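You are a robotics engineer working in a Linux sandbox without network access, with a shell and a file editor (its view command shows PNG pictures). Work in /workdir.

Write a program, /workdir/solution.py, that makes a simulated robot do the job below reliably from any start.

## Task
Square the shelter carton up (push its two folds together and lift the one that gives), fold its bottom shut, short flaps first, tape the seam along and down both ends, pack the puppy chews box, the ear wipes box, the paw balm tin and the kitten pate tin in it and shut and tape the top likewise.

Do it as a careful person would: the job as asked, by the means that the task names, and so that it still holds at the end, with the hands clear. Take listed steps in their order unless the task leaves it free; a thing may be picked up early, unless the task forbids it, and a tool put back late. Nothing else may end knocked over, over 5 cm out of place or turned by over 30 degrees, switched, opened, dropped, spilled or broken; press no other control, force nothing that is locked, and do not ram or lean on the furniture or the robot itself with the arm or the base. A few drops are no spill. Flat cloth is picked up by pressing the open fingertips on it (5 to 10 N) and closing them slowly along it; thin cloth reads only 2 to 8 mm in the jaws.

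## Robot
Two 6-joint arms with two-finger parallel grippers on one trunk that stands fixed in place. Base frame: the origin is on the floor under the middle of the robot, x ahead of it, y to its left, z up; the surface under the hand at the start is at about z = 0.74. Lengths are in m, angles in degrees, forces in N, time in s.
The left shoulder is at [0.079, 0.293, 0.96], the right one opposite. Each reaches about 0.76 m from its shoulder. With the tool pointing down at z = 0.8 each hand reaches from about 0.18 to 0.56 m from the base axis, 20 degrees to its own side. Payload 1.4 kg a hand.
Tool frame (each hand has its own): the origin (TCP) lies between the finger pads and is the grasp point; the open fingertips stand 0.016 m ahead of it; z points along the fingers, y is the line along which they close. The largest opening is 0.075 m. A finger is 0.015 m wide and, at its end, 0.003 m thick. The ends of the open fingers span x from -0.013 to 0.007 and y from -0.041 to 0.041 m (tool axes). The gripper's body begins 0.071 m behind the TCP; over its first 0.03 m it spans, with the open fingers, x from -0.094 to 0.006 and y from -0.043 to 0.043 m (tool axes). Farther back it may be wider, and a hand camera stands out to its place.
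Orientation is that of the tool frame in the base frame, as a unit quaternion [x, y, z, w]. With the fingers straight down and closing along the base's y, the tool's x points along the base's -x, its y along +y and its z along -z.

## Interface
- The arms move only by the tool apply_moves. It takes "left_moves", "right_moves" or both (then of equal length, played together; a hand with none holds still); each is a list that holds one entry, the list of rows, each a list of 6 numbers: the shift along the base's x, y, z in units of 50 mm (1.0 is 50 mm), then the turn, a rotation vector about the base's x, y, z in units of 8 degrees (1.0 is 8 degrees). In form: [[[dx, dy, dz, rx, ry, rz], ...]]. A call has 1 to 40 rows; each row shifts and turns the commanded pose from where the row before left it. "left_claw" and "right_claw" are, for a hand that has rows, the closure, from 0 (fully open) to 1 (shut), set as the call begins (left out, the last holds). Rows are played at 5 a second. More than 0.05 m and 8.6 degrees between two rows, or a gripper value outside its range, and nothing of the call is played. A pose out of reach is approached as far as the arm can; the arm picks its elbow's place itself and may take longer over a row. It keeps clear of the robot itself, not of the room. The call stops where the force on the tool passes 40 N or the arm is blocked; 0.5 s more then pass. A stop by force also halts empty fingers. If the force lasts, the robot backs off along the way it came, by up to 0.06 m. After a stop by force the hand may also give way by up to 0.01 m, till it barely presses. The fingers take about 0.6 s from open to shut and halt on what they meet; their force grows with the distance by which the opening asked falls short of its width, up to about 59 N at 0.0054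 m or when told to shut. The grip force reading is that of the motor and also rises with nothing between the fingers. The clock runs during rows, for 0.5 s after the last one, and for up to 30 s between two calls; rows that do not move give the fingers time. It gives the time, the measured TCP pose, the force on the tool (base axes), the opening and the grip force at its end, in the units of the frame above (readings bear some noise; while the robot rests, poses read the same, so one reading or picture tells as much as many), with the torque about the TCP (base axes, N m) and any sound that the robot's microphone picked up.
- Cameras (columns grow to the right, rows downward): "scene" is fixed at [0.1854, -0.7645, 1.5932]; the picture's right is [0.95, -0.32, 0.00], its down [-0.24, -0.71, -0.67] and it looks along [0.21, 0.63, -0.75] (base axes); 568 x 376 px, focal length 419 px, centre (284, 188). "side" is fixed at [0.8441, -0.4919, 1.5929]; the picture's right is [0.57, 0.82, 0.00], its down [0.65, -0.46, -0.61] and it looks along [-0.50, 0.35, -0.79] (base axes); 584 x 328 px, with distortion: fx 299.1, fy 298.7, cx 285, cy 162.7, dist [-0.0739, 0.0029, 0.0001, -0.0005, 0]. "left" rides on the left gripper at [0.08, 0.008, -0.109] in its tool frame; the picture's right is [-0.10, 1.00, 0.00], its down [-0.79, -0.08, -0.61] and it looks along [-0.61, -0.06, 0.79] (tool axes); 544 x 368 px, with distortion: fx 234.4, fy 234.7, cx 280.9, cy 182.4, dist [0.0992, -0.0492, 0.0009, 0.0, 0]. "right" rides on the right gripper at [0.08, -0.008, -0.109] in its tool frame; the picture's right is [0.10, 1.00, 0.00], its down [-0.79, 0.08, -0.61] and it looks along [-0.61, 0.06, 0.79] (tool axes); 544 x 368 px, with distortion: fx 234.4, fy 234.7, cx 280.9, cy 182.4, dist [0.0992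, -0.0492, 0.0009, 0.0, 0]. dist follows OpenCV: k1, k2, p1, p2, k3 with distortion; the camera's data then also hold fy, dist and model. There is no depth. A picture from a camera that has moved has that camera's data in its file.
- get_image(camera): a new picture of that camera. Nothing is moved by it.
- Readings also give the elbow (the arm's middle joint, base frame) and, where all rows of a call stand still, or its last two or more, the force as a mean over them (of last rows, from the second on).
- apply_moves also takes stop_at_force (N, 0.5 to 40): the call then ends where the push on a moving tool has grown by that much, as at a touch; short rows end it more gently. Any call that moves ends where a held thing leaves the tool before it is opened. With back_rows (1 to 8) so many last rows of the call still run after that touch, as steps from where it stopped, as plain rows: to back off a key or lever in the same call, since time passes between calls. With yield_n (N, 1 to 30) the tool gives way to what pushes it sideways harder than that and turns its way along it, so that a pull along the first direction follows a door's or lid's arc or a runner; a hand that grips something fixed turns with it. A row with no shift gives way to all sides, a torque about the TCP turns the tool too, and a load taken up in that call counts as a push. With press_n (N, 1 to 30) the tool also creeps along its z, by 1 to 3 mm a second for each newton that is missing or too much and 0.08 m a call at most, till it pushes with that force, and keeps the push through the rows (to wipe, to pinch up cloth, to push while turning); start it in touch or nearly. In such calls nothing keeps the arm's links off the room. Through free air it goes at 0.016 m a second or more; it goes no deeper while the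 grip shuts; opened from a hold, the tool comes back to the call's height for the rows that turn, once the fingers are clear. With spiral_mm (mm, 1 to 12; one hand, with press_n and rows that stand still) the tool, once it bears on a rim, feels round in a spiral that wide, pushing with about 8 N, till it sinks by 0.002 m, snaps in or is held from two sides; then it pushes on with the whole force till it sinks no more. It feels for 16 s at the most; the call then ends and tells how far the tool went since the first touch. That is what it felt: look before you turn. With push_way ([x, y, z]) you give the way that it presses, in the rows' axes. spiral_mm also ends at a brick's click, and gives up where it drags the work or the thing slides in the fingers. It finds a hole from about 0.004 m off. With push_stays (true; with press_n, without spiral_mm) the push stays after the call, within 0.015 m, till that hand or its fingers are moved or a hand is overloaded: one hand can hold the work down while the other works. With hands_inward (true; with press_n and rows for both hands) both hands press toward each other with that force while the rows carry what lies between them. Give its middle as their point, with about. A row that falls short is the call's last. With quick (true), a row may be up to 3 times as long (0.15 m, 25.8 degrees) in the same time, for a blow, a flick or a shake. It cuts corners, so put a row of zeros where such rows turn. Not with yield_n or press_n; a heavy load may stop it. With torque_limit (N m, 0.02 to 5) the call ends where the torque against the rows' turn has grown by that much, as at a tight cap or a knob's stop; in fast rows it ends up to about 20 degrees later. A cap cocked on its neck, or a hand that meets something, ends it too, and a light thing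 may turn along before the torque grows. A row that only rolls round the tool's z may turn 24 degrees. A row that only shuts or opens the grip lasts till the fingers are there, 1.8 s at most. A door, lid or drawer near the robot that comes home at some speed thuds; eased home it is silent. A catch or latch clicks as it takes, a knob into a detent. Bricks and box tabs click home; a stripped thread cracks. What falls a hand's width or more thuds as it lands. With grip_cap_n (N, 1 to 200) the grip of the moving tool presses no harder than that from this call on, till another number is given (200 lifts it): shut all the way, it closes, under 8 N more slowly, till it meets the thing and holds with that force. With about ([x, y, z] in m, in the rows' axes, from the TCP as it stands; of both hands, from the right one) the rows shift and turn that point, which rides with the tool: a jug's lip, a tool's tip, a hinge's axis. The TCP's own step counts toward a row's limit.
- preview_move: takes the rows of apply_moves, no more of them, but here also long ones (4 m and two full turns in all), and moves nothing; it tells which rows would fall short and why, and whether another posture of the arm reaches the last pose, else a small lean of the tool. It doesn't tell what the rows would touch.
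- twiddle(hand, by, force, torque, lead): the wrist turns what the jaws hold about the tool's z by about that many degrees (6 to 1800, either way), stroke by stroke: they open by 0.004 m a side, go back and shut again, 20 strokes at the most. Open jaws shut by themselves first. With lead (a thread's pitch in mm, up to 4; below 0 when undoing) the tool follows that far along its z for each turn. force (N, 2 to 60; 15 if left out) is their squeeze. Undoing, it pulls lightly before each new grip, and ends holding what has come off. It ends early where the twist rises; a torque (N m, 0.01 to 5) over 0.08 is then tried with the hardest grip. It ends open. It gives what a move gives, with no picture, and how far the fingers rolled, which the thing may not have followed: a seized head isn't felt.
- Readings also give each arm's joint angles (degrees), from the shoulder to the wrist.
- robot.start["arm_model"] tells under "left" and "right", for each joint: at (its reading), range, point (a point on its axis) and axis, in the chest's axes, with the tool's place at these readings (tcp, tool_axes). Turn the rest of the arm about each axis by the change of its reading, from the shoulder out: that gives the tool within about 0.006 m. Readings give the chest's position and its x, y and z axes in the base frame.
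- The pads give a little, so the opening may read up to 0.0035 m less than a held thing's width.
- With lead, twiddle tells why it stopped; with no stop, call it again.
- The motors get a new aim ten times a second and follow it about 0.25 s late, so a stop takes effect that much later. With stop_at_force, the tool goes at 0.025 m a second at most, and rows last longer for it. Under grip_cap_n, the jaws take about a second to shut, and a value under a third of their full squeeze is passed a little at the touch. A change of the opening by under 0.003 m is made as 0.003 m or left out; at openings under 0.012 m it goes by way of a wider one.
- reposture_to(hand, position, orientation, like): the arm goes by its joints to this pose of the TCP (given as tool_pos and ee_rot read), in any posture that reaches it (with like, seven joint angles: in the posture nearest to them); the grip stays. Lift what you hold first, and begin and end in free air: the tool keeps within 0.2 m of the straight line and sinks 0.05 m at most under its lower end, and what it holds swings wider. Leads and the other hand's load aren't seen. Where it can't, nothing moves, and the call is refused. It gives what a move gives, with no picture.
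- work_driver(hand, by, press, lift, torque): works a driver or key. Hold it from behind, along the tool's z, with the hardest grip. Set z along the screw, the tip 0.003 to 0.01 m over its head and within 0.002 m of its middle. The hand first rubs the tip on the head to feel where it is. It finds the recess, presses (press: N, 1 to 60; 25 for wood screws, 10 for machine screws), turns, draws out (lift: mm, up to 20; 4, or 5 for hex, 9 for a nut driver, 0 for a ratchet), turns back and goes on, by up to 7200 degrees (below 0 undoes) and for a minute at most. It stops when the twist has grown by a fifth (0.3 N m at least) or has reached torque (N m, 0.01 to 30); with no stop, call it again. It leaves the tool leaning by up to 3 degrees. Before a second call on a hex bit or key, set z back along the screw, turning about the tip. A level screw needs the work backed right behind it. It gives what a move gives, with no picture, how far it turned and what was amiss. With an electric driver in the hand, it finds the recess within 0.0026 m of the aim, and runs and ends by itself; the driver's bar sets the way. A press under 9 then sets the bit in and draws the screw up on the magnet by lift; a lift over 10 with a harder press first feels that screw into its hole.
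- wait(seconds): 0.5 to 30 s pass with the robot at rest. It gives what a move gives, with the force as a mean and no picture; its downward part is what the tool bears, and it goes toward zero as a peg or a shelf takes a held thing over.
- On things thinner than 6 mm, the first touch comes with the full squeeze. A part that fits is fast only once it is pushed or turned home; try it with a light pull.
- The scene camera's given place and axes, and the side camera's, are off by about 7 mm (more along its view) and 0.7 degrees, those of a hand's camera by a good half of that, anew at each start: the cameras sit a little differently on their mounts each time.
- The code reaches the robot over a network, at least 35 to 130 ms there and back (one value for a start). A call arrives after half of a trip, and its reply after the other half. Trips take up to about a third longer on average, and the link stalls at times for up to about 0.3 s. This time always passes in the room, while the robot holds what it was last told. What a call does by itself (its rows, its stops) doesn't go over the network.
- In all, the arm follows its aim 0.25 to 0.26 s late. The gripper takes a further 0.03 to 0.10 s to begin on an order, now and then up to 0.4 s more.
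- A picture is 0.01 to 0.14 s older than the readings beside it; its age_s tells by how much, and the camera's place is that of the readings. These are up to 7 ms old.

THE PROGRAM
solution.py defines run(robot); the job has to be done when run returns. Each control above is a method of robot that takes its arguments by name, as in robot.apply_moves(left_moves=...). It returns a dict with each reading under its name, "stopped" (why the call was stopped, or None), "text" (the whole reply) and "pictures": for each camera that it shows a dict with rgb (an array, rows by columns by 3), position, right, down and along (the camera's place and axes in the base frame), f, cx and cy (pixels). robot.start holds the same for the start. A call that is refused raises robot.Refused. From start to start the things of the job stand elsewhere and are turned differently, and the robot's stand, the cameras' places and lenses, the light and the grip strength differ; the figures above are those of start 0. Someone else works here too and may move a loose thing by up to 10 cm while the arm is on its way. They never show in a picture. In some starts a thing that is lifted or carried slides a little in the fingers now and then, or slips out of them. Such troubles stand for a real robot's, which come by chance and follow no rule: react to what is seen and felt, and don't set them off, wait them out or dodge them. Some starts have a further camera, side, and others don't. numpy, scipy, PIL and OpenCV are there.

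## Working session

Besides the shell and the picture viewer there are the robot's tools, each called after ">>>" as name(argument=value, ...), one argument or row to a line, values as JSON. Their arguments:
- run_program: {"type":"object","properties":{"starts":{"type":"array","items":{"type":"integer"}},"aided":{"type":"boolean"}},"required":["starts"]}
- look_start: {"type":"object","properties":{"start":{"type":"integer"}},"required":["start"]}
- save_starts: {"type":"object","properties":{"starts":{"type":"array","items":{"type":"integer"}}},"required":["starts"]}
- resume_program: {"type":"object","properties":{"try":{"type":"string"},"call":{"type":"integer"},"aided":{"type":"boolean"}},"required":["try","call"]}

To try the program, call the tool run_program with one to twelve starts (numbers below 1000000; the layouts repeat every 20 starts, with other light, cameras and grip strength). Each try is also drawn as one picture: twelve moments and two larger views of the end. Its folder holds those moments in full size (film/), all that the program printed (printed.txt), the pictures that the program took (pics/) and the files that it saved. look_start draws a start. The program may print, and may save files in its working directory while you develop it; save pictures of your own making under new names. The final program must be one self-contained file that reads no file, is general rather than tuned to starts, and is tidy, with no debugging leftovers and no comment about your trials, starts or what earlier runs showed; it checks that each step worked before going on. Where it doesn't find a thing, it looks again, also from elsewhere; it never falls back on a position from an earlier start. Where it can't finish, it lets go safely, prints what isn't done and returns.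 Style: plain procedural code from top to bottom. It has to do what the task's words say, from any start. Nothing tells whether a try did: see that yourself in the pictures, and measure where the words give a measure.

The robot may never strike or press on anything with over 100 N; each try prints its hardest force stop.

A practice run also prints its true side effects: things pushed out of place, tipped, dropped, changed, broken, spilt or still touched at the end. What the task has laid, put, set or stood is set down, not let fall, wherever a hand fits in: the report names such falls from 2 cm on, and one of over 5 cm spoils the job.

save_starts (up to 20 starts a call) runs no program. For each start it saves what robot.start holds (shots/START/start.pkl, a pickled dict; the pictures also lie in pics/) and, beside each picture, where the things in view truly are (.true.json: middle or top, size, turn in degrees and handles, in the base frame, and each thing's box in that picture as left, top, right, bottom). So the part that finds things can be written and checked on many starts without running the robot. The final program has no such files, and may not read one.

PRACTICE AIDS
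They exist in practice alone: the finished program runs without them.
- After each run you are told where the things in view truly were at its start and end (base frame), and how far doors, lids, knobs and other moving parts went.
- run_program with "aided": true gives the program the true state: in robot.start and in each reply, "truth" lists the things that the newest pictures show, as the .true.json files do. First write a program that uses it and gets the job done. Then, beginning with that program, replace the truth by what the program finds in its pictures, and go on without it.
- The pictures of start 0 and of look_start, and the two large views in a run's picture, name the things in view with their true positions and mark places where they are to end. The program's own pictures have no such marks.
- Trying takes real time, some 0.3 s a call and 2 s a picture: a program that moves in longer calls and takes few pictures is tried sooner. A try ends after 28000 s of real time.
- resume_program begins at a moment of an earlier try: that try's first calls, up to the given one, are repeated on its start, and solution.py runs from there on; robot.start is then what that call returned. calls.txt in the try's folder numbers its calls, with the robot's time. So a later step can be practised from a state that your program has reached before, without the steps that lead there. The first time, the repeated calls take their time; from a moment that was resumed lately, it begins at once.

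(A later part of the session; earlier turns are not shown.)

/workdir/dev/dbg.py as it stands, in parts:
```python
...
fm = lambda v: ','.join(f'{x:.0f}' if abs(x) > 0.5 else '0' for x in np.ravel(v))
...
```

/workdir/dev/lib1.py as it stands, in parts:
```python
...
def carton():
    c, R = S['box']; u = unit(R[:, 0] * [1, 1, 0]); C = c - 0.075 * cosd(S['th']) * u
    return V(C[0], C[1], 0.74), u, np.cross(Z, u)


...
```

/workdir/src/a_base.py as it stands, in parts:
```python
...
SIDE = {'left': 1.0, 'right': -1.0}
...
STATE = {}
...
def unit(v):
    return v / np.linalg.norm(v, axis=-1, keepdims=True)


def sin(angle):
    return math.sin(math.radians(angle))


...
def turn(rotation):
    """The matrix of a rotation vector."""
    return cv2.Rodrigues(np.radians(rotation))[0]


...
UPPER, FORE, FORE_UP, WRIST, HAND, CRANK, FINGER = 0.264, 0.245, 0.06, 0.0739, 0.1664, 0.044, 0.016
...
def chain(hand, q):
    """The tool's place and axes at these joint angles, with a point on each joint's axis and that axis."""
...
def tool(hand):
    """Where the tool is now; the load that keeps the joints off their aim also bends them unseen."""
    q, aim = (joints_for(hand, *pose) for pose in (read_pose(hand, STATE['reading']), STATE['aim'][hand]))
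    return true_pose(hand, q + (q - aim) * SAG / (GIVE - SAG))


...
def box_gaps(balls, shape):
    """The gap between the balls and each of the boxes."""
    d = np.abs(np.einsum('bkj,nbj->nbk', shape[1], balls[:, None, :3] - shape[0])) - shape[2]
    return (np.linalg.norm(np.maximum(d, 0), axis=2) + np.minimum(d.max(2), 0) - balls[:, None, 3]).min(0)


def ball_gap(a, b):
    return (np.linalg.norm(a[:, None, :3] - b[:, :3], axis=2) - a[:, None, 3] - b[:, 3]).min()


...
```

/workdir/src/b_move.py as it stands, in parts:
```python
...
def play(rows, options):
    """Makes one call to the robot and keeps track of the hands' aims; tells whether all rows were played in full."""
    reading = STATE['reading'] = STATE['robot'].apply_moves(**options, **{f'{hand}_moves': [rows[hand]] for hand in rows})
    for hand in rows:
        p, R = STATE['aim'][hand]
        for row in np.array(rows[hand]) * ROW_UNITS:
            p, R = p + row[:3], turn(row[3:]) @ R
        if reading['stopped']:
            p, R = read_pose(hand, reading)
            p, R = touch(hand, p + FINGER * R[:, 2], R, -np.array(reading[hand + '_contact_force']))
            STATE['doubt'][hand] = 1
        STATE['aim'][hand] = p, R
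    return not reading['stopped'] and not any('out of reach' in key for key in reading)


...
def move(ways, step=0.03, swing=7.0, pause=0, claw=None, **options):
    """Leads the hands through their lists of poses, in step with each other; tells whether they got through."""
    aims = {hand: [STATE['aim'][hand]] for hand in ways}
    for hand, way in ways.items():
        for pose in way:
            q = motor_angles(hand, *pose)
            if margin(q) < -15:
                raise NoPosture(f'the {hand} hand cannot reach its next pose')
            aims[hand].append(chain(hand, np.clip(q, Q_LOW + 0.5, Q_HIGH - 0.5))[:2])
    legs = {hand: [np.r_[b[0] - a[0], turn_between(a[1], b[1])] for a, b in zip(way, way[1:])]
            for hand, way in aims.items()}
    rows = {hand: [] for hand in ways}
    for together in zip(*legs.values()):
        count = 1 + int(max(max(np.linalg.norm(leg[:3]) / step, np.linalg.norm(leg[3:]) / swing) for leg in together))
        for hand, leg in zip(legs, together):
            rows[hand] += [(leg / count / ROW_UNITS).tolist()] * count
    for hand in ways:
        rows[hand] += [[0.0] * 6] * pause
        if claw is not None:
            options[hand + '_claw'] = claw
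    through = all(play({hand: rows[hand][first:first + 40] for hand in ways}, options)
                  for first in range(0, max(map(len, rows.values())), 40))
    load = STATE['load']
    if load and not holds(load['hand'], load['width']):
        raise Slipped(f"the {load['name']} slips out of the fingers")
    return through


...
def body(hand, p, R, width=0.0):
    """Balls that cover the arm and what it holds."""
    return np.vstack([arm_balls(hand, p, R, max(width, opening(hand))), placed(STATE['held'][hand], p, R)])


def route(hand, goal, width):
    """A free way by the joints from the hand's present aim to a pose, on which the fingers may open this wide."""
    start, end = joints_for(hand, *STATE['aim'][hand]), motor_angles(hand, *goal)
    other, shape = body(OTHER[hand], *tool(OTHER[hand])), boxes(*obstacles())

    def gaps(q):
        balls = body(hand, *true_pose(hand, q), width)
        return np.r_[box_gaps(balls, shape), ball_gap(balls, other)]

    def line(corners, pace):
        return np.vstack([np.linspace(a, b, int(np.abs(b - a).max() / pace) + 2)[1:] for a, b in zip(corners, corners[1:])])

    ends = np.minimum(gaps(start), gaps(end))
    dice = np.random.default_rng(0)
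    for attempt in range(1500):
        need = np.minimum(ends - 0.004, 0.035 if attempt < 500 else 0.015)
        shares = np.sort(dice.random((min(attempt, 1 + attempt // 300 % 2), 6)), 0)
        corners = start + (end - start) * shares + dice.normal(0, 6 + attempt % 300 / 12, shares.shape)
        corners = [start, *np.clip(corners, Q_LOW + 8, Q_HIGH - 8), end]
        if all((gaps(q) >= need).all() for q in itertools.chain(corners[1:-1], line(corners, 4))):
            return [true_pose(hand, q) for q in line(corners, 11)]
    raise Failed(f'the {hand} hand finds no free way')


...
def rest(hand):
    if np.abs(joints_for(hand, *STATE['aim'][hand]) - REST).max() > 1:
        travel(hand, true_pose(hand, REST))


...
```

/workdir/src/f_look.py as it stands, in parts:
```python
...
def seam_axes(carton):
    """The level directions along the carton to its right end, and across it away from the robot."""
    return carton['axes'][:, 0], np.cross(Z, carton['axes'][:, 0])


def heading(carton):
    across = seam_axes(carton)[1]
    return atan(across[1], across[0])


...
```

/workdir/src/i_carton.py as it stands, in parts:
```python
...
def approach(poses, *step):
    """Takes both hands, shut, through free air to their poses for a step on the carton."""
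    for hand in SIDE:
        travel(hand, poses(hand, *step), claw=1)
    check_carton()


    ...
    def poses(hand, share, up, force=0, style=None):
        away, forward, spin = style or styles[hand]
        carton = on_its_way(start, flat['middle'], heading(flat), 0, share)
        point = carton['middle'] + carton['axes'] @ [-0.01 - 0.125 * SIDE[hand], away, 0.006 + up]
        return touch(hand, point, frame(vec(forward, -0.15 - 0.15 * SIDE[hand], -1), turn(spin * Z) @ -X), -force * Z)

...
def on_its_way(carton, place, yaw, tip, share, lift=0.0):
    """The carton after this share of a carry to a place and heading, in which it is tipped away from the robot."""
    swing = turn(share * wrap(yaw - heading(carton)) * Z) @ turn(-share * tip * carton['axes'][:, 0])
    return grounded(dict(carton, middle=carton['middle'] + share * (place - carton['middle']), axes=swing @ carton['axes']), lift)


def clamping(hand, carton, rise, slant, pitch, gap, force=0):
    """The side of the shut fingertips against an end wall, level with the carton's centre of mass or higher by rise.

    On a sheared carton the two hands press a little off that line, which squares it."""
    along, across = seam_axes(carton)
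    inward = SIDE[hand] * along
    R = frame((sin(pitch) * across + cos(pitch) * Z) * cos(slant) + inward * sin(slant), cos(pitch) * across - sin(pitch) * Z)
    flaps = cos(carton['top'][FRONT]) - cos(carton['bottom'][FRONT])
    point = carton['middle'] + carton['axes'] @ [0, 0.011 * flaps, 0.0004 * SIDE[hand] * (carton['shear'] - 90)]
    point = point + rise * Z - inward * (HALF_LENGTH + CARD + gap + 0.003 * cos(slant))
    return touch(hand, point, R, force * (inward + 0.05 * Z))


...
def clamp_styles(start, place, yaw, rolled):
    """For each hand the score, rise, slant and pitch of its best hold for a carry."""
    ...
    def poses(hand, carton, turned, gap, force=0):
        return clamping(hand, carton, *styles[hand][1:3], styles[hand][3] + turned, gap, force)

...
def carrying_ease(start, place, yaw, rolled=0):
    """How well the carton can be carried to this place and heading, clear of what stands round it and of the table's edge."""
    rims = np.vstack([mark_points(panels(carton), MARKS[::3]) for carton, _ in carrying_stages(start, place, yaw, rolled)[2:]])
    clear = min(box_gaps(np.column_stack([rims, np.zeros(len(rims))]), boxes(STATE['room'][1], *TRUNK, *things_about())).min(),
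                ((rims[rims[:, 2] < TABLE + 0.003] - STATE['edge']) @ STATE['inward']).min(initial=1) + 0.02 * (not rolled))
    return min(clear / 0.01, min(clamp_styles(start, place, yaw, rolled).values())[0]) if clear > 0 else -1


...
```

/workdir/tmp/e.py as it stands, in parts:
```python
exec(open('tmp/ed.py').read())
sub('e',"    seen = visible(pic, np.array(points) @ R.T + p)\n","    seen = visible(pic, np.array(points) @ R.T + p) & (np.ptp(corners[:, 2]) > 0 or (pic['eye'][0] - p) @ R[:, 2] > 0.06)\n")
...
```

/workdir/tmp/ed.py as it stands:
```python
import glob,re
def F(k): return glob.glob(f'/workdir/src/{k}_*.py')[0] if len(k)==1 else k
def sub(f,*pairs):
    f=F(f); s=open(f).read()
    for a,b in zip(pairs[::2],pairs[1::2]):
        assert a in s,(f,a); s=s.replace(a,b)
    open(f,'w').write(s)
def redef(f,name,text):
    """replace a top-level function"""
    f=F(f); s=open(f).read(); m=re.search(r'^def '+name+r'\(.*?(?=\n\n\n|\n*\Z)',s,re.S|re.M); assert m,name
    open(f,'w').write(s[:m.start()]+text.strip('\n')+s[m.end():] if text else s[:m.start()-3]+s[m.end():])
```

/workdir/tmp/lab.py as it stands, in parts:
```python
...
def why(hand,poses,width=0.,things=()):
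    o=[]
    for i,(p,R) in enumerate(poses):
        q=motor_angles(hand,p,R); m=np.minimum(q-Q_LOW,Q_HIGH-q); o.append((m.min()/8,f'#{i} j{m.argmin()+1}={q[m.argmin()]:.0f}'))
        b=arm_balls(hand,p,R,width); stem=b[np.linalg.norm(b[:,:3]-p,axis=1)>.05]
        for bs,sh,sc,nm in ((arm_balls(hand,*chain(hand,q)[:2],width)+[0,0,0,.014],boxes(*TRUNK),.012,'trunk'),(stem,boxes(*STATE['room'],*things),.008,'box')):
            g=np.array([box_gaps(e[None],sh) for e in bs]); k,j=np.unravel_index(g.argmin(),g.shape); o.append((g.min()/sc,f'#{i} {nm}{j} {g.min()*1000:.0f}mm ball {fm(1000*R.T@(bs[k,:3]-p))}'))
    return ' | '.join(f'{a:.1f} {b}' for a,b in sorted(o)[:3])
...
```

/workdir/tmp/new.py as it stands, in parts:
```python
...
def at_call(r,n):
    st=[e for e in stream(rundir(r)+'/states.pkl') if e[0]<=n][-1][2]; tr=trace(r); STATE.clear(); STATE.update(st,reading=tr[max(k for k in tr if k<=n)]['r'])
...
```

```bash
cd /workdir && python3 - <<'E'
exec(open('tmp/ed.py').read())
sub('b',"""    for hand in rows:
        p, R = STATE['aim'][hand]
""","""    through = not reading['stopped'] and not any('out of reach' in key for key in reading)
    for hand in rows:
        p, R = STATE['aim'][hand]
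""","        if reading['stopped']:\n","        if not through:\n",
"    return not reading['stopped'] and not any('out of reach' in key for key in reading)\n","    return through\n",
"        return np.r_[box_gaps(balls, shape), ball_gap(balls, other)]\n",
"""        root, shoulder, *_, knuckle = chain(hand, q)[2]
        return np.r_[box_gaps(balls, shape), ball_gap(balls, other), (knuckle - root) @ unit(shoulder - root) - 0.03, sin(q[1:4].sum() / 2) - 0.3]
""",
'''on which the fingers may open this wide."""''','''on which the fingers may open this wide.

    The wrist stays in front of the shoulder's upright axis, and the fingers never point straight up."""''')
sub('i','''for a step on the carton."""
''','''for a step on the carton."""
    if ball_gap(body('left', *poses('left', *step)), body('right', *tool('right'))) < 0.05:
        rest('right')
''',
"def clamping(hand, carton, rise, slant, pitch, gap, force=0):","def clamping(hand, carton, rise, slant, pitch, gap, force=0):")
E
cat > tmp/t1.py <<'E'
exec(open('/workdir/tmp/lab.py').read())
at_call('075_41',234); c0=STATE['carton']; print(fm(c0['middle']*1000),heading(c0),STATE['taping stand'])
cl=clamping
for yaw in (35,39,45,52):
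  c=on_its_way(c0,c0['middle'],yaw,0,1); o=[]
  for off,rot in ((0,0),(.025,0),(0,12),(.025,12),(.05,20)):
    def clamping(h,c,*a):
        p,R=cl(h,c,*a); tip=p+FINGER*R[:,2]+SIDE[h]*off*seam_axes(c)[1]; R=turn(-rot*Z)@R; return tip-FINGER*R[:,2],R
    b=clamp_styles(c,c['middle']+.015*X,yaw-15,0); o.append('/'.join(f'{b[h][0]:.1f}' for h in SIDE))
    if yaw==39 and not off and not rot: print(b['left'],why('left',[clamping('left',c,*b['left'][1:],*pr) for pr in ((0,0),(.025,0),(0,10))]), carrying_ease(c,c['middle']+.015*X,yaw-15))
  print(yaw,o)
E
python3 tmp/t1.py
```

```text
367,-160,866 38.948271704588265 (array([ 0.3609, -0.1554,  0.74  ]), np.float64(34.88574008069821))
35 ['1.0/0.8', '1.0/0.9', '0.9/0.9', '0.9/1.0', '1.0/1.0']
(1.0, 0, 34, 162) 1.1 #1 trunk0 14mm ball 92,-8,-122 | 1.2 #0 trunk0 14mm ball 92,-8,-122 | 3.3 #2 trunk0 40mm ball 92,-9,-123 -0.10357122670232292
39 ['1.0/-0.1', '1.0/-0.0', '0.9/0.5', '0.9/0.6', '1.0/1.0']
45 ['1.0/-0.0', '1.0/-0.2', '0.9/0.2', '0.9/0.1', '1.0/1.0']
52 ['0.8/-0.3', '1.0/-0.1', '0.9/-0.0', '0.9/-0.0', '1.0/0.9']
```

```bash
cd /workdir && wc -l src/*.py && cat src/i_carton.py
```

```text
  269 src/a_base.py
  172 src/b_move.py
  232 src/c_see.py
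  152 src/d_survey.py
  121 src/e_things.py
  191 src/f_look.py
  198 src/g_goods.py
   79 src/h_gun.py
  380 src/i_carton.py
  189 src/j_tape.py
   85 src/k_run.py
 2068 total


# ---------------------------------------------------------------- squaring and turning the carton

CLAMP = 10


def together(poses, steps, **options):
    """Moves both hands through the poses that a function gives for each hand and step."""
    return move({hand: [poses(hand, *step) for step in steps] for hand in SIDE}, **options)


def approach(poses, *step):
    """Takes both hands, shut, through free air to their poses for a step on the carton."""
    if ball_gap(body('left', *poses('left', *step)), body('right', *tool('right'))) < 0.05:
        rest('right')
    for hand in SIDE:
        travel(hand, poses(hand, *step), claw=1)
    check_carton()


def fold_contacts(carton):
    """Where the flat carton's left fold is pushed, and the tools' axes for pushing the folds."""
    along, across = seam_axes(carton)
    axes = {'left': frame(-Z + tan(38) * along + tan(6) * across, -across),
            'right': frame(-Z - tan(30) * along + tan(10) * across, -across)}
    return vec(*carton['middle'][:2], TABLE) - (HALF_LENGTH + HALF_WIDTH * cos(carton['shear'])) * along + 0.02 * across, axes


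def pushing_ease(flat):
    """How well both hands can push the folds of a flat carton that lies like this."""
    along, across = seam_axes(flat)
    left, axes = fold_contacts(flat)
    ways = {'left': [left, left + 0.06 * along + 0.15 * Z], 'right': [left + 0.385 * along, left + 0.2 * along + 0.16 * Z]}
    poses = {hand: [touch(hand, point, axes[hand]) for point in way] for hand, way in ways.items()}
    gun = thing_boxes(GUN, *STATE['things'][GUN])
    rim = np.array([(*(flat['middle'] + u * along + v * across), 0) for u in (-0.185, 0.185) for v in np.linspace(-0.127, 0.127, 12)])
    return min(*(ease(hand, poses[hand]) / 1.3 for hand in SIDE), box_gaps(rim, boxes(STATE['room'][1], *gun)).min() / 0.02,
               box_gaps(arm_balls('right', *poses['right'][0], 0.0), boxes(*gun)).min() / 0.02)


def choose_bench():
    """Chooses where on the table the carton is squared up, and where it is folded, taped and packed."""
    edge, inward = STATE['edge'], STATE['inward']
    place = vec(0.41, -0.17, TABLE)
    depth = (place - edge) @ inward
    STATE['bench'] = bench = place + (np.clip(depth, 0.115, 0.215 - 0.1 * abs(inward[1])) - depth) * inward
    slew = np.interp(bench[0], (0.35, 0.39, 0.44, 0.49), (31, 37, 40, 41))
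    shut = dict(STATE['carton'], shear=90.0, bottom=np.full(4, 90.0), top=np.full(4, 90.0))
    stands = [(bench + vec(x, y, 0), slew + yaw) for yaw in (0, -4) for x in (0, 0.015, -0.015) for y in (-0.015, -0.04)]
    STATE['taping stand'] = choose(stands, lambda stand: taping_ease(on_its_way(shut, *stand, 90, 1)), 'tape the carton')
    changes = sorted(itertools.product((0, -2, 2, -4, -6), range(12), (0, -1, 1, -2, -3, -4, -5)), key=lambda change: np.abs(change) @ (1, 1, 2))
    flats = (on_its_way(STATE['carton'], bench + vec(x, y - 5, 0) / 100, 4 * yaw - 4, 0, 1) for x, y, yaw in changes)
    STATE['flat place'] = choose(flats, pushing_ease, 'push the folds')


def make_room():
    """Moves goods out of the way of the carton and of the left hand."""
    flat, zones = STATE['flat place'], []
    for share in (0.3, 0.6, 1):
        sliding = on_its_way(STATE['carton'], flat['middle'], heading(flat), 0, share)
        zones.append((sliding['middle'], sliding['axes'].T, (0.19, 0.132, 0.1)))
    zones.append((flat['middle'] + flat['axes'] @ [-0.205, 0.035, 0], flat['axes'].T, (0.035, 0.04, 0.1)))
    zones += [(place, turn(yaw * Z).T, (0.1, 0.135, 0.1)) for place, yaw in ((STATE['bench'], -5), (STATE['bench'], 18), STATE['taping stand'])]
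    for name in list(GOODS) * 3:
        p, R = STATE['things'][name]
        points = np.vstack([coloured_parts(name)[0][1] * shrink for shrink in ((1, 1, 1), (1, 0, 1), (0, 1, 1))]) @ R.T + p
        if box_gaps(np.column_stack([points, np.full(len(points), 0.004)]), boxes(*zones)).min() < 0:
            shift_good(name, p, zones)


def slide_flat():
    """Slides the flat carton, under the fingertips of both hands, to where its folds can be pushed."""
    start, flat = STATE['carton'], STATE['flat place']

    def poses(hand, share, up, force=0, style=None):
        away, forward, spin = style or styles[hand]
        carton = on_its_way(start, flat['middle'], heading(flat), 0, share)
        point = carton['middle'] + carton['axes'] @ [-0.01 - 0.125 * SIDE[hand], away, 0.006 + up]
        return touch(hand, point, frame(vec(forward, -0.15 - 0.15 * SIDE[hand], -1), turn(spin * Z) @ -X), -force * Z)

    styles = {hand: choose(itertools.product((0, -0.04, 0.04), (0.1, -0.1, 0.3), (0, -40, 40)),
                           lambda style: ease(hand, [poses(hand, share, up, style=style) for share in (0, 1) for up in (0, 0.05)], things=things_about()),
                           'slide the carton') for hand in SIDE}
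    approach(poses, 0, 0.05)
    together(poses, [(0, 0), (0, 0, 5)], step=0.012)
    together(poses, [(share, 0, 5) for share in np.linspace(0.2, 1, 5)], step=0.008)
    together(poses, [(1, 0), (1, 0.05)], step=0.01)


def settle(hand, pose):
    """Corrects the aim for what the joints' friction leaves over."""
    aim = pose[0]
    for _ in range(3):
        error = pose[0] - tool(hand)[0]
        if np.linalg.norm(error) > 0.0007:
            aim = aim + np.clip(error, -0.004, 0.004)
            move({hand: [(aim, pose[1])]})


def push_folds():
    """Pushes the two folds together, lifts the right one and bends the creases past square so that they stay."""
    along, shear = seam_axes(STATE['carton'])[0], STATE['carton']['shear']
    left, axes = fold_contacts(STATE['carton'])

    def right_fold(angle):
        return left + 2 * HALF_LENGTH * along + 2 * HALF_WIDTH * (cos(angle) * along + sin(angle) * Z) + CARD * Z

    def beside(hand, height):
        return touch(hand, (left - 0.008 * along if hand == 'left' else right + 0.012 * along) + height * Z, axes[hand])

    def squeezing(hand, fold, force):
        if hand == 'left':
            return touch(hand, left - 0.003 * along + floor[hand] * Z, axes[hand], force * along - (2 + 0.1 * force) * Z)
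        return touch(hand, fold + 0.002 * along, axes[hand], force * (unit(left - fold) if fold[2] > TABLE + 0.045 else -along))

    def overbending(hand, angle, force):
        lifted = tips['left'] + 0.213 * ((1 - cos(angle)) * along + sin(angle) * Z)
        push = force * unit(tips['right'] - lifted)
        return touch(hand, lifted, held[hand], push + 0.5 * Z) if hand == 'left' else touch(hand, tips[hand], held[hand], -push)

    def parting(hand, gap, height):
        return touch(hand, tips[hand] - SIDE[hand] * gap * along + height * Z * (hand == 'left'), held[hand])

    right = right_fold(shear) if shear >= 5 else right_fold(0) - CARD * Z
    approach(beside, 0.06)
    together(beside, [(0.02,), (-0.003,)], step=0.015)
    floor = {hand: fingertip(hand)[2] - TABLE for hand in SIDE}
    if shear < 5:
        right = vec(*right[:2], TABLE + floor['right'] + 0.0065)
        ready = touch('right', right + 0.008 * along, axes['right'])
        move({'left': [squeezing('left', right, 0)], 'right': [ready]})
        settle('right', ready)
        for height, force in ((0, 3), (0, 8), (0.015, 14), (0.025, 20)):
            together(squeezing, [(right + height * Z, force)], step=0.006)
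    else:
        together(squeezing, [(right - 0.003 * Z, 3)], step=0.006)
    together(squeezing, [(right_fold(angle), force) for angle, force in ((20, 15), (30, 12), (45, 9), (60, 7), (75, 6), (90, 6)) if angle > shear + 5],
             step=0.008)
    tips, held = {hand: fingertip(hand) for hand in SIDE}, {hand: tool(hand)[1] for hand in SIDE}
    together(overbending, [(angle, 6) for angle in (8, 16, 25, 34, 39)], step=0.008)
    together(overbending, [(angle, 5) for angle in (34, 25, 16, 8, 0)], step=0.01)
    together(parting, [(0.01, 0.004)], step=0.006)
    move({'right': [parting('right', 0.11, 0)]}, step=0.015)
    move({'left': [parting('left', 0.03, 0.1)]})
    middle = STATE['carton']['middle'] + HALF_WIDTH * (cos(75) - cos(shear)) * along
    return grounded(dict(STATE['carton'], middle=middle, shear=75.0))


def square_up():
    flat = look_at_carton()
    for _ in range(4):
        for _ in range(2):
            if flat['shear'] < 5 and (pushing_ease(flat) < 0.6 or not stands_at(STATE['flat place']['middle'], heading(STATE['flat place']))):
                make_room()
                slide_flat()
                flat = look_at_carton(STATE['flat place'], flat)
        flat = look_at_carton(push_folds(), flat)
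        if flat['shear'] > 62:
            return
    raise Failed('the carton does not open')


def on_its_way(carton, place, yaw, tip, share, lift=0.0):
    """The carton after this share of a carry to a place and heading, in which it is tipped away from the robot."""
    swing = turn(share * wrap(yaw - heading(carton)) * Z) @ turn(-share * tip * carton['axes'][:, 0])
    return grounded(dict(carton, middle=carton['middle'] + share * (place - carton['middle']), axes=swing @ carton['axes']), lift)


def clamping(hand, carton, rise, slant, pitch, gap, force=0):
    """The side of the shut fingertips against an end wall, level with the carton's centre of mass or higher by rise.

    On a sheared carton the two hands press a little off that line, which squares it."""
    along, across = seam_axes(carton)
    inward = SIDE[hand] * along
    R = frame((sin(pitch) * across + cos(pitch) * Z) * cos(slant) + inward * sin(slant), cos(pitch) * across - sin(pitch) * Z)
    flaps = cos(carton['top'][FRONT]) - cos(carton['bottom'][FRONT])
    point = carton['middle'] + carton['axes'] @ [0, 0.011 * flaps, 0.0004 * SIDE[hand] * (carton['shear'] - 90)]
    point = point + rise * Z - inward * (HALF_LENGTH + CARD + gap + 0.003 * cos(slant))
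    return touch(hand, point, R, force * (inward + 0.05 * Z))


def squared(carton):
    return dict(carton, shear=max(carton['shear'], 85))


def carrying_stages(carton, place, yaw, rolled):
    """The carton's poses in a carry, each with how far the hands have pitched by then.

    With rolled it is tipped a quarter turn: once its flaps have passed the trunk it is drawn nearer,
    set on its edge that many degrees early, and rolled down from there."""
    tip, stages = 90 if rolled else 0, []
    end = on_its_way(carton, place, yaw, tip, 1)
    nearer = -sin(rolled) * (end['middle'][2] - TABLE + 0.02) * seam_axes(end)[1]
    for share in np.linspace(0, 1, 9):
        lifted = on_its_way(carton, place, yaw, tip - rolled, share, 0.02 if tip else 0.004)
        stages.append((shifted(lifted, max(0, 2 * share - 1) ** 1.3 * nearer), share * (tip - rolled)))
    return stages + [(on_its_way(stages[-1][0], place, yaw, rolled, share, -0.002), tip - rolled) for share in ((0, 0.5, 1) if tip else [0])]


def clamp_styles(start, place, yaw, rolled):
    """For each hand the score, rise, slant and pitch of its best hold for a carry."""
    stages = carrying_stages(squared(start), place, yaw, rolled)
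    stages = [(carton, turned, things_about() + carton_boxes(carton)) for carton, turned in ((squared(start), 0), stages[-1], *stages[8:0:-2])]

    def score(hand, rise, slant, pitch):
        worst = 1.0
        for carton, turned, things in stages:
            poses = [clamping(hand, carton, rise, slant, pitch + turned, *press) for press in ((0, 0), (0.025, 0), (0, CLAMP))]
            worst = min(worst, ease(hand, poses[:2], things=things), 1.3 * freedom(hand, poses[2]))
            if worst < 0:
                break
        return worst

    best, rises = {}, sorted({0 if rolled else max(0, TABLE + height - start['middle'][2]) for height in (0.062, 0.072)})
    for hand in SIDE:
        for style in itertools.product(rises, (34, 38, 30, 25), sorted(range(90, 195, 4), key=lambda pitch: abs(pitch - (125 if rolled else 155)))):
            best[hand] = max(best.get(hand, (-np.inf,)), (score(hand, *style), *style))
            if best[hand][0] >= 1:
                break
    return best


def carry(place, yaw, rolled=0):
    """Takes the carton between the fingertips of both hands and sets it down at a place and heading.

    If the arms are held up on the way, they put it back; if it slides out, they part at once."""
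    start = STATE['carton']
    styles = clamp_styles(start, place, yaw, rolled)
    if min(styles.values())[0] < 0.1:
        raise NoPosture('no posture to carry the carton')
    stages = carrying_stages(start, place, yaw, rolled)

    def poses(hand, carton, turned, gap, force=0):
        return clamping(hand, carton, *styles[hand][1:3], styles[hand][3] + turned, gap, force)

    approach(poses, grounded(start, 0.01), 0, 0.025)
    together(poses, [(start, 0, 0.008), (start, 0, 0), (start, 0, 0, CLAMP)], step=0.007)
    guesses, passed, returning = [grounded(squared(stages[-1][0])), start], [(start, 0)], False
    while stages and np.linalg.norm(fingertip('right') - fingertip('left')) > 2 * HALF_LENGTH - 0.006:
        passed.append(stages.pop(0))
        if not together(poses, [(*passed[-1], 0, CLAMP)], step=0.008, swing=5) and not returning:
            stages, returning = passed[-2::-1], True
    together(poses, [(*passed[-1], 0), (*passed[-1], 0.025)], step=0.008)
    look_at_carton(*sorted(guesses, key=lambda guess: np.linalg.norm(guess['axes'] - passed[-1][0]['axes'])))


def carrying_ease(start, place, yaw, rolled=0):
    """How well the carton can be carried to this place and heading, clear of what stands round it and of the table's edge."""
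    rims = np.vstack([mark_points(panels(carton), MARKS[::3]) for carton, _ in carrying_stages(start, place, yaw, rolled)[2:]])
    clear = min(box_gaps(np.column_stack([rims, np.zeros(len(rims))]), boxes(STATE['room'][1], *TRUNK, *things_about())).min(),
                ((rims[rims[:, 2] < TABLE + 0.003] - STATE['edge']) @ STATE['inward']).min(initial=1) + 0.02 * (not rolled))
    return min(clear / 0.01, min(clamp_styles(start, place, yaw, rolled).values())[0]) if clear > 0 else -1


def carry_toward(place, yaw):
    """Carries the carton to a place and heading, or as far round as the hands get in one go."""
    carton = STATE['carton']
    goals = [(place + x * X, yaw + rest * (heading(carton) - yaw)) for rest in (0, 0.4, 0.65, 0.8) for x in (0, 0.012, -0.012)]
    carry(*choose(goals, lambda goal: 2 * carrying_ease(carton, *goal), 'turn the carton'))


def tip_over():
    """Tips the carton a quarter turn away from the robot; if need be it is first put where the hands can do that."""
    before, bench = STATE['carton']['axes'][2], STATE['bench']
    goals = [(bench + x * X, yaw, rolled) for x in (0, 0.018, 0.036) for rolled in (24, 34) for yaw in (0, 7, -8, -16)]
    starts = [(bench + vec(x, y, 0), yaw) for x, y in ((0, 0), (0.015, 0), (-0.02, 0), (0, 0.03)) for yaw in (-3, 2, 7, -10)]

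    def from_there(start):
        there = on_its_way(STATE['carton'], *start, 0, 1)
        return max(carrying_ease(STATE['carton'], *start), 0.2) * any(carrying_ease(there, *goal) > 0.55 for goal in goals)

    for spare in (0.5, 0.3, 0, 0, 0, 0, 0):
        if STATE['carton']['shear'] < 62 and before[2] > 0.5:
            square_up()
        try:
            carry(*choose(goals, lambda goal: (carrying_ease(STATE['carton'], *goal) - spare) / (1 - spare), 'tip the carton'))
        except NoPosture:
            with contextlib.suppress(NoPosture):
                carry_toward(*choose(starts, from_there, 'tip the carton'))
        if STATE['carton']['axes'][2] @ before < 0.5:
            return
    raise Failed('the carton could not be turned')


def stands_at(place, yaw):
    return np.linalg.norm((STATE['carton']['middle'] - place)[:2]) < 0.02 and abs(wrap(heading(STATE['carton']) - yaw)) < 4


def stand_at(place, yaw):
    """Brings the carton to a place and heading, if need be in several carries."""
    for _ in range(6):
        if stands_at(place, yaw):
            return
        carry_toward(place, yaw)
    raise Failed('the carton could not be turned')


# ---------------------------------------------------------------- folding the flaps

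def on_flap(hand, hinge, inward, fold, reach, clear, R, force):
    """The fingertips on the outside of an upper flap that is folded this far."""
    along, push = cos(fold) * Z + sin(fold) * inward, cos(fold) * inward - sin(fold) * Z
    return touch(hand, hinge + reach * along - (CARD + clear) * push, R, force * push)


def with_flaps(carton, long=None, short=None):
    flaps = carton[upper_end(carton)]
    return carton | {upper_end(carton): np.r_[flaps[:2] if long is None else [long] * 2, flaps[2:] if short is None else [short] * 2]}


def push_short_flaps(deepest, seconds):
    """Pushes both short flaps in at once, and holds them far down for a while, so that they spring back to about level.

    The push begins with the side of the fingers, which does not slide on the card."""
    carton = STATE['carton']
    along, across = seam_axes(carton)
    outward = carton['axes'] @ [sin(carton['shear']), 0, -cos(carton['shear'])]

    def poses(hand, fold, force, clear=0.0, style=None):
        forward, last_roll = style or styles[hand]
        tilt, roll = np.interp(fold, (110, 135, 165), (37, 30, 12)), np.interp(fold, (30, 75), (65, last_roll))
        inward = SIDE[hand] * outward
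        R = frame(-cos(tilt) * Z + sin(tilt) * inward + forward * across, -cos(roll) * inward - sin(roll) * across)
        hinge = carton['middle'] - SIDE[hand] * HALF_LENGTH * along + (HALF_HEIGHT - CARD) * Z + (0.08 * forward - 0.024) * across * min(1, fold / 75)
        return on_flap(hand, hinge, inward, fold, 0.055, clear + np.interp(fold, (0, 60, 90, 150), (0.005, 0.001, 0.002, 0.006)), R, force)

    push = [(0, 0), (5, 1.5)] + [(fold, 3.5) for fold in range(15, deepest, 15)] + [(deepest, 4)]
    walls = things_about() + carton_boxes()[:6]
    styles = {hand: choose(itertools.product((0.15, 0.3, 0.0, 0.45, -0.15, 0.6), (27, 11, 42)),
                           lambda style: ease(hand, [poses(hand, fold, force, style=style) for fold, force in push[::-2] + [(0, 0)]], things=walls),
                           'fold the short flaps') for hand in SIDE}
    approach(poses, 0, 0, 0.03)
    together(poses, push, step=0.008, pause=5 * seconds)
    together(poses, [(fold, 0) for fold in (135, 110, 90, 70, 50, 20)], step=0.012)
    return with_flaps(carton, short=85.0)


def push_long_flaps():
    """Creases both long flaps at once, unless they catch on the short ones; they spring back about half way."""
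    carton = STATE['carton']
    along, across = seam_axes(carton)

    def poses(hand, fold, force, reach=0.062, clear=0.0, style=None):
        forward, slant = style or styles[hand]
        inward = SIDE[hand] * across
        R = frame(-Z + SIDE[hand] * tan(slant) * along + forward * across, -across)
        hinge = carton['middle'] - HALF_WIDTH * inward + HALF_HEIGHT * Z
        return on_flap(hand, hinge, inward, fold, reach, clear + np.interp(fold, (0, 60, 90), (0.014, 0.004, 0.001)), R, force)

    push = [(0, 0, 0.1, 0.01), (0, 0, 0.062, 0.01), (0, 0), (6, 2), (15, 5), (30, 6), (45, 6), (60, 6), (75, 6), (90, 6)]
    styles = {hand: choose(itertools.product((0.55, 0.4, 0.7), (36, 44, 52)),
                           lambda style: ease(hand, [poses(hand, *step, style=style) for step in push], things=things_about()),
                           'fold the long flaps') for hand in SIDE}
    approach(poses, *push[0])
    if together(poses, push[:7], step=0.008) and (fingertip('right') - fingertip('left')) @ across < 0.125:
        together(poses, push[7:], step=0.008, pause=5)
        together(poses, [(70, 2), (50, 0)], step=0.01)
    together(poses, [(35, 0), (15, 0), (10, 0, 0.1)], step=0.01)
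    return with_flaps(dict(carton, shear=89.0), long=44.0)


def fold_short_flaps():
    for _ in range(3):
        before = STATE['carton']
        carton = look_at_carton(push_short_flaps(*{'bottom': (160, 2), 'top': (148, 15)}[upper_end(before)]), before)
        if carton[upper_end(carton)][2:].min() > 65:
            return
    raise Failed('the short flaps do not stay folded')


def fold_long_flaps():
    for _ in range(3):
        before = STATE['carton']
        carton = look_at_carton(push_long_flaps(), before)
        if carton[upper_end(carton)][:2].min() > 35:
            return
        if carton[upper_end(carton)][:2].max() < 15:
            fold_short_flaps()
    raise Failed('the long flaps do not stay folded')
```

```bash
cd /workdir && cat src/k_run.py && cat tmp/lab.py && cat tmp/ed.py
```

```text
# ---------------------------------------------------------------- the job

def begin(robot):
    start = robot.start
    STATE.update(robot=robot, reading=start, things={}, load=None, held={hand: EMPTY for hand in SIDE},
                 aim={hand: read_pose(hand, start) for hand in SIDE}, doubt={hand: 0 for hand in SIDE},
                 arms={hand: dict(offsets=np.zeros(6), shift=np.zeros(3)) for hand in SIDE},
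                 mounts={name: np.zeros(6) for name in start['pictures']})


def job():
    """The steps of the job, each with its name."""
    def shut(end):
        return [(f'fold the short {end} flaps', fold_short_flaps), (f'fold the long {end} flaps', fold_long_flaps),
                ('turn the seam toward the gun', lambda: stand_at(*STATE['taping stand'])), (f'tape the {end}', tape_seam)]

    return [('find the things', survey), ('lay the tape gun ready', park_gun), ('choose a place to work', choose_bench),
            ('make room', make_room), ('square the carton up', square_up), ('stand the carton bottom up', tip_over),
            *shut('bottom'), ('lay the carton on its side', tip_over), ('stand the carton upright', tip_over),
            *[(f'pack the {name}', functools.partial(pack, name)) for name in GOODS],
            *shut('top'), ('put the tape gun back', put_gun_back)]


def recover_load():
    """Finds what has slipped out of a hand; a good that has landed in the carton stays there."""
    hand, name = STATE['load']['hand'], STATE['load']['name']
    below = vec(*tool(hand)[0][:2], TABLE + 0.02)
    release(0.008)
    move({each: [withdrawn(each, np.clip(TABLE + 0.21 - tool(each)[0][2], 0, 0.16 if each == hand else 0.06))] for each in SIDE})
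    STATE['things'][name] = below, np.eye(3)
    distance = np.linalg.norm((below - STATE['carton']['middle'])[:2])
    if distance < 0.25:
        look_at_carton()
    if distance < 0.13 and name in GOODS and upper_end(STATE['carton']) == 'top' and in_carton(name):
        del STATE['things'][name]
    else:
        look_at(name)


def put_back():
    """Puts what a hand holds back where it was taken from."""
    if STATE['load']:
        hand, name, pose = (STATE['load'][key] for key in ('hand', 'name', 'origin'))
        with contextlib.suppress(Slipped):
            travel(hand, raised(pose, 0.07))
            move({hand: [pose]}, step=0.015)
        STATE['things'][name] = STATE['load']['place']
        release(0.02)
        move({hand: [withdrawn(hand, 0.07)]})


def attempt(step):
    """Does a step, and takes it up again if something slips or is moved meanwhile."""
    for _ in range(5):
        try:
            return step()
        except Slipped:
            recover_load()
        except Displaced:
            put_back()
            STATE['false alarm'] = shift_between(STATE['carton'], look_at_carton()) < 0.005
    return step()


def let_go(hand):
    """Frees a hand and takes it out of the way."""
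    put_back()
    move({hand: [withdrawn(hand, 0.04)]})
    rest(hand)


def run(robot):
    begin(robot)
    steps = job()
    try:
        while steps:
            attempt(steps[0][1])
            steps.pop(0)
    except (Failed, robot.Refused) as trouble:
        print(f'Stopped: {trouble}. Not done: ' + ', '.join(name for name, _ in steps) + '.')
        for hand in SIDE:
            with contextlib.suppress(Failed, robot.Refused):
                let_go(hand)
__name__='lab'; exec(open('/workdir/tmp/mock.py').read())
setup(13)
def stage(x,y,yaw,k,depth=None,short=None,long=None):
    """carton after k quarter tips"""
    edge=vec(x-(depth or np.interp(x,[.38,.42],[.2,.115])),y,TABLE); STATE.update(edge=edge,inward=X,things={},room=furniture(edge,np.eye(3)))
    c=dict(middle=vec(x,y,1),axes=turn(yaw*Z)@turn(90*k*Y)@turn(-90*Z),shear=90. if k else 78.,bottom=np.full(4,90.*(k>1)),top=np.zeros(4))
    STATE['carton']=grounded(with_flaps(c,long,short)); return STATE['carton']
def why(hand,poses,width=0.,things=()):
    o=[]
    for i,(p,R) in enumerate(poses):
        q=motor_angles(hand,p,R); m=np.minimum(q-Q_LOW,Q_HIGH-q); o.append((m.min()/8,f'#{i} j{m.argmin()+1}={q[m.argmin()]:.0f}'))
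        b=arm_balls(hand,p,R,width); stem=b[np.linalg.norm(b[:,:3]-p,axis=1)>.05]
        for bs,sh,sc,nm in ((arm_balls(hand,*chain(hand,q)[:2],width)+[0,0,0,.014],boxes(*TRUNK),.012,'trunk'),(stem,boxes(*STATE['room'],*things),.008,'box')):
            g=np.array([box_gaps(e[None],sh) for e in bs]); k,j=np.unravel_index(g.argmin(),g.shape); o.append((g.min()/sc,f'#{i} {nm}{j} {g.min()*1000:.0f}mm ball {fm(1000*R.T@(bs[k,:3]-p))}'))
    return ' | '.join(f'{a:.1f} {b}' for a,b in sorted(o)[:3])
def until(l,k,fail=False):
    """mock state before step k (cached); with fail, run step k until it fails and return the frames"""
    f=f'/tmp/st_{l}_{k}.pkl'; m=setup(l)
    if os.path.exists(f) and not os.environ.get('FRESH'):
        st,m.c,m.r=pickle.load(open(f,'rb')); STATE.update(st)
    else:
        for name,g in job()[:k]: g()
        pickle.dump(({a:b for a,b in STATE.items() if a!='robot'},m.c,m.r),open(f,'wb'))
    if fail:
        try: job()[k][1]()
        except Failed as e: print('failed:',e); return {fr.f_code.co_name:fr.f_locals for fr,_ in traceback.walk_tb(e.__traceback__)}
def plan_view(extra=()):
    im=np.full((300,600,3),255,np.uint8); px=lambda P: np.column_stack([(0.45-P[:,1])*500,(0.65-P[:,0])*500]).astype(np.int32)
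    for bs,col in (([STATE['room'][0],TRUNK[0],CLUTTER],(200,200,200)),(STATE['room'][2:],(0,0,0)),(carton_boxes(),(0,100,180)),(things_about(),(200,0,0)),(extra,(0,0,255))):
        for m,A,h in bs: cv2.polylines(im,[cv2.convexHull(px(block(np.array(h))@A+m))],True,col,1)
    e=STATE['edge']+.37*STATE['inward']; lf=np.cross(Z,STATE['inward']); cv2.polylines(im,[px(np.array([e-lf,e+lf]))],False,(0,0,0)); return im
import glob,re
def F(k): return glob.glob(f'/workdir/src/{k}_*.py')[0] if len(k)==1 else k
def sub(f,*pairs):
    f=F(f); s=open(f).read()
    for a,b in zip(pairs[::2],pairs[1::2]):
        assert a in s,(f,a); s=s.replace(a,b)
    open(f,'w').write(s)
def redef(f,name,text):
    """replace a top-level function"""
    f=F(f); s=open(f).read(); m=re.search(r'^def '+name+r'\(.*?(?=\n\n\n|\n*\Z)',s,re.S|re.M); assert m,name
    open(f,'w').write(s[:m.start()]+text.strip('\n')+s[m.end():] if text else s[:m.start()-3]+s[m.end():])
```

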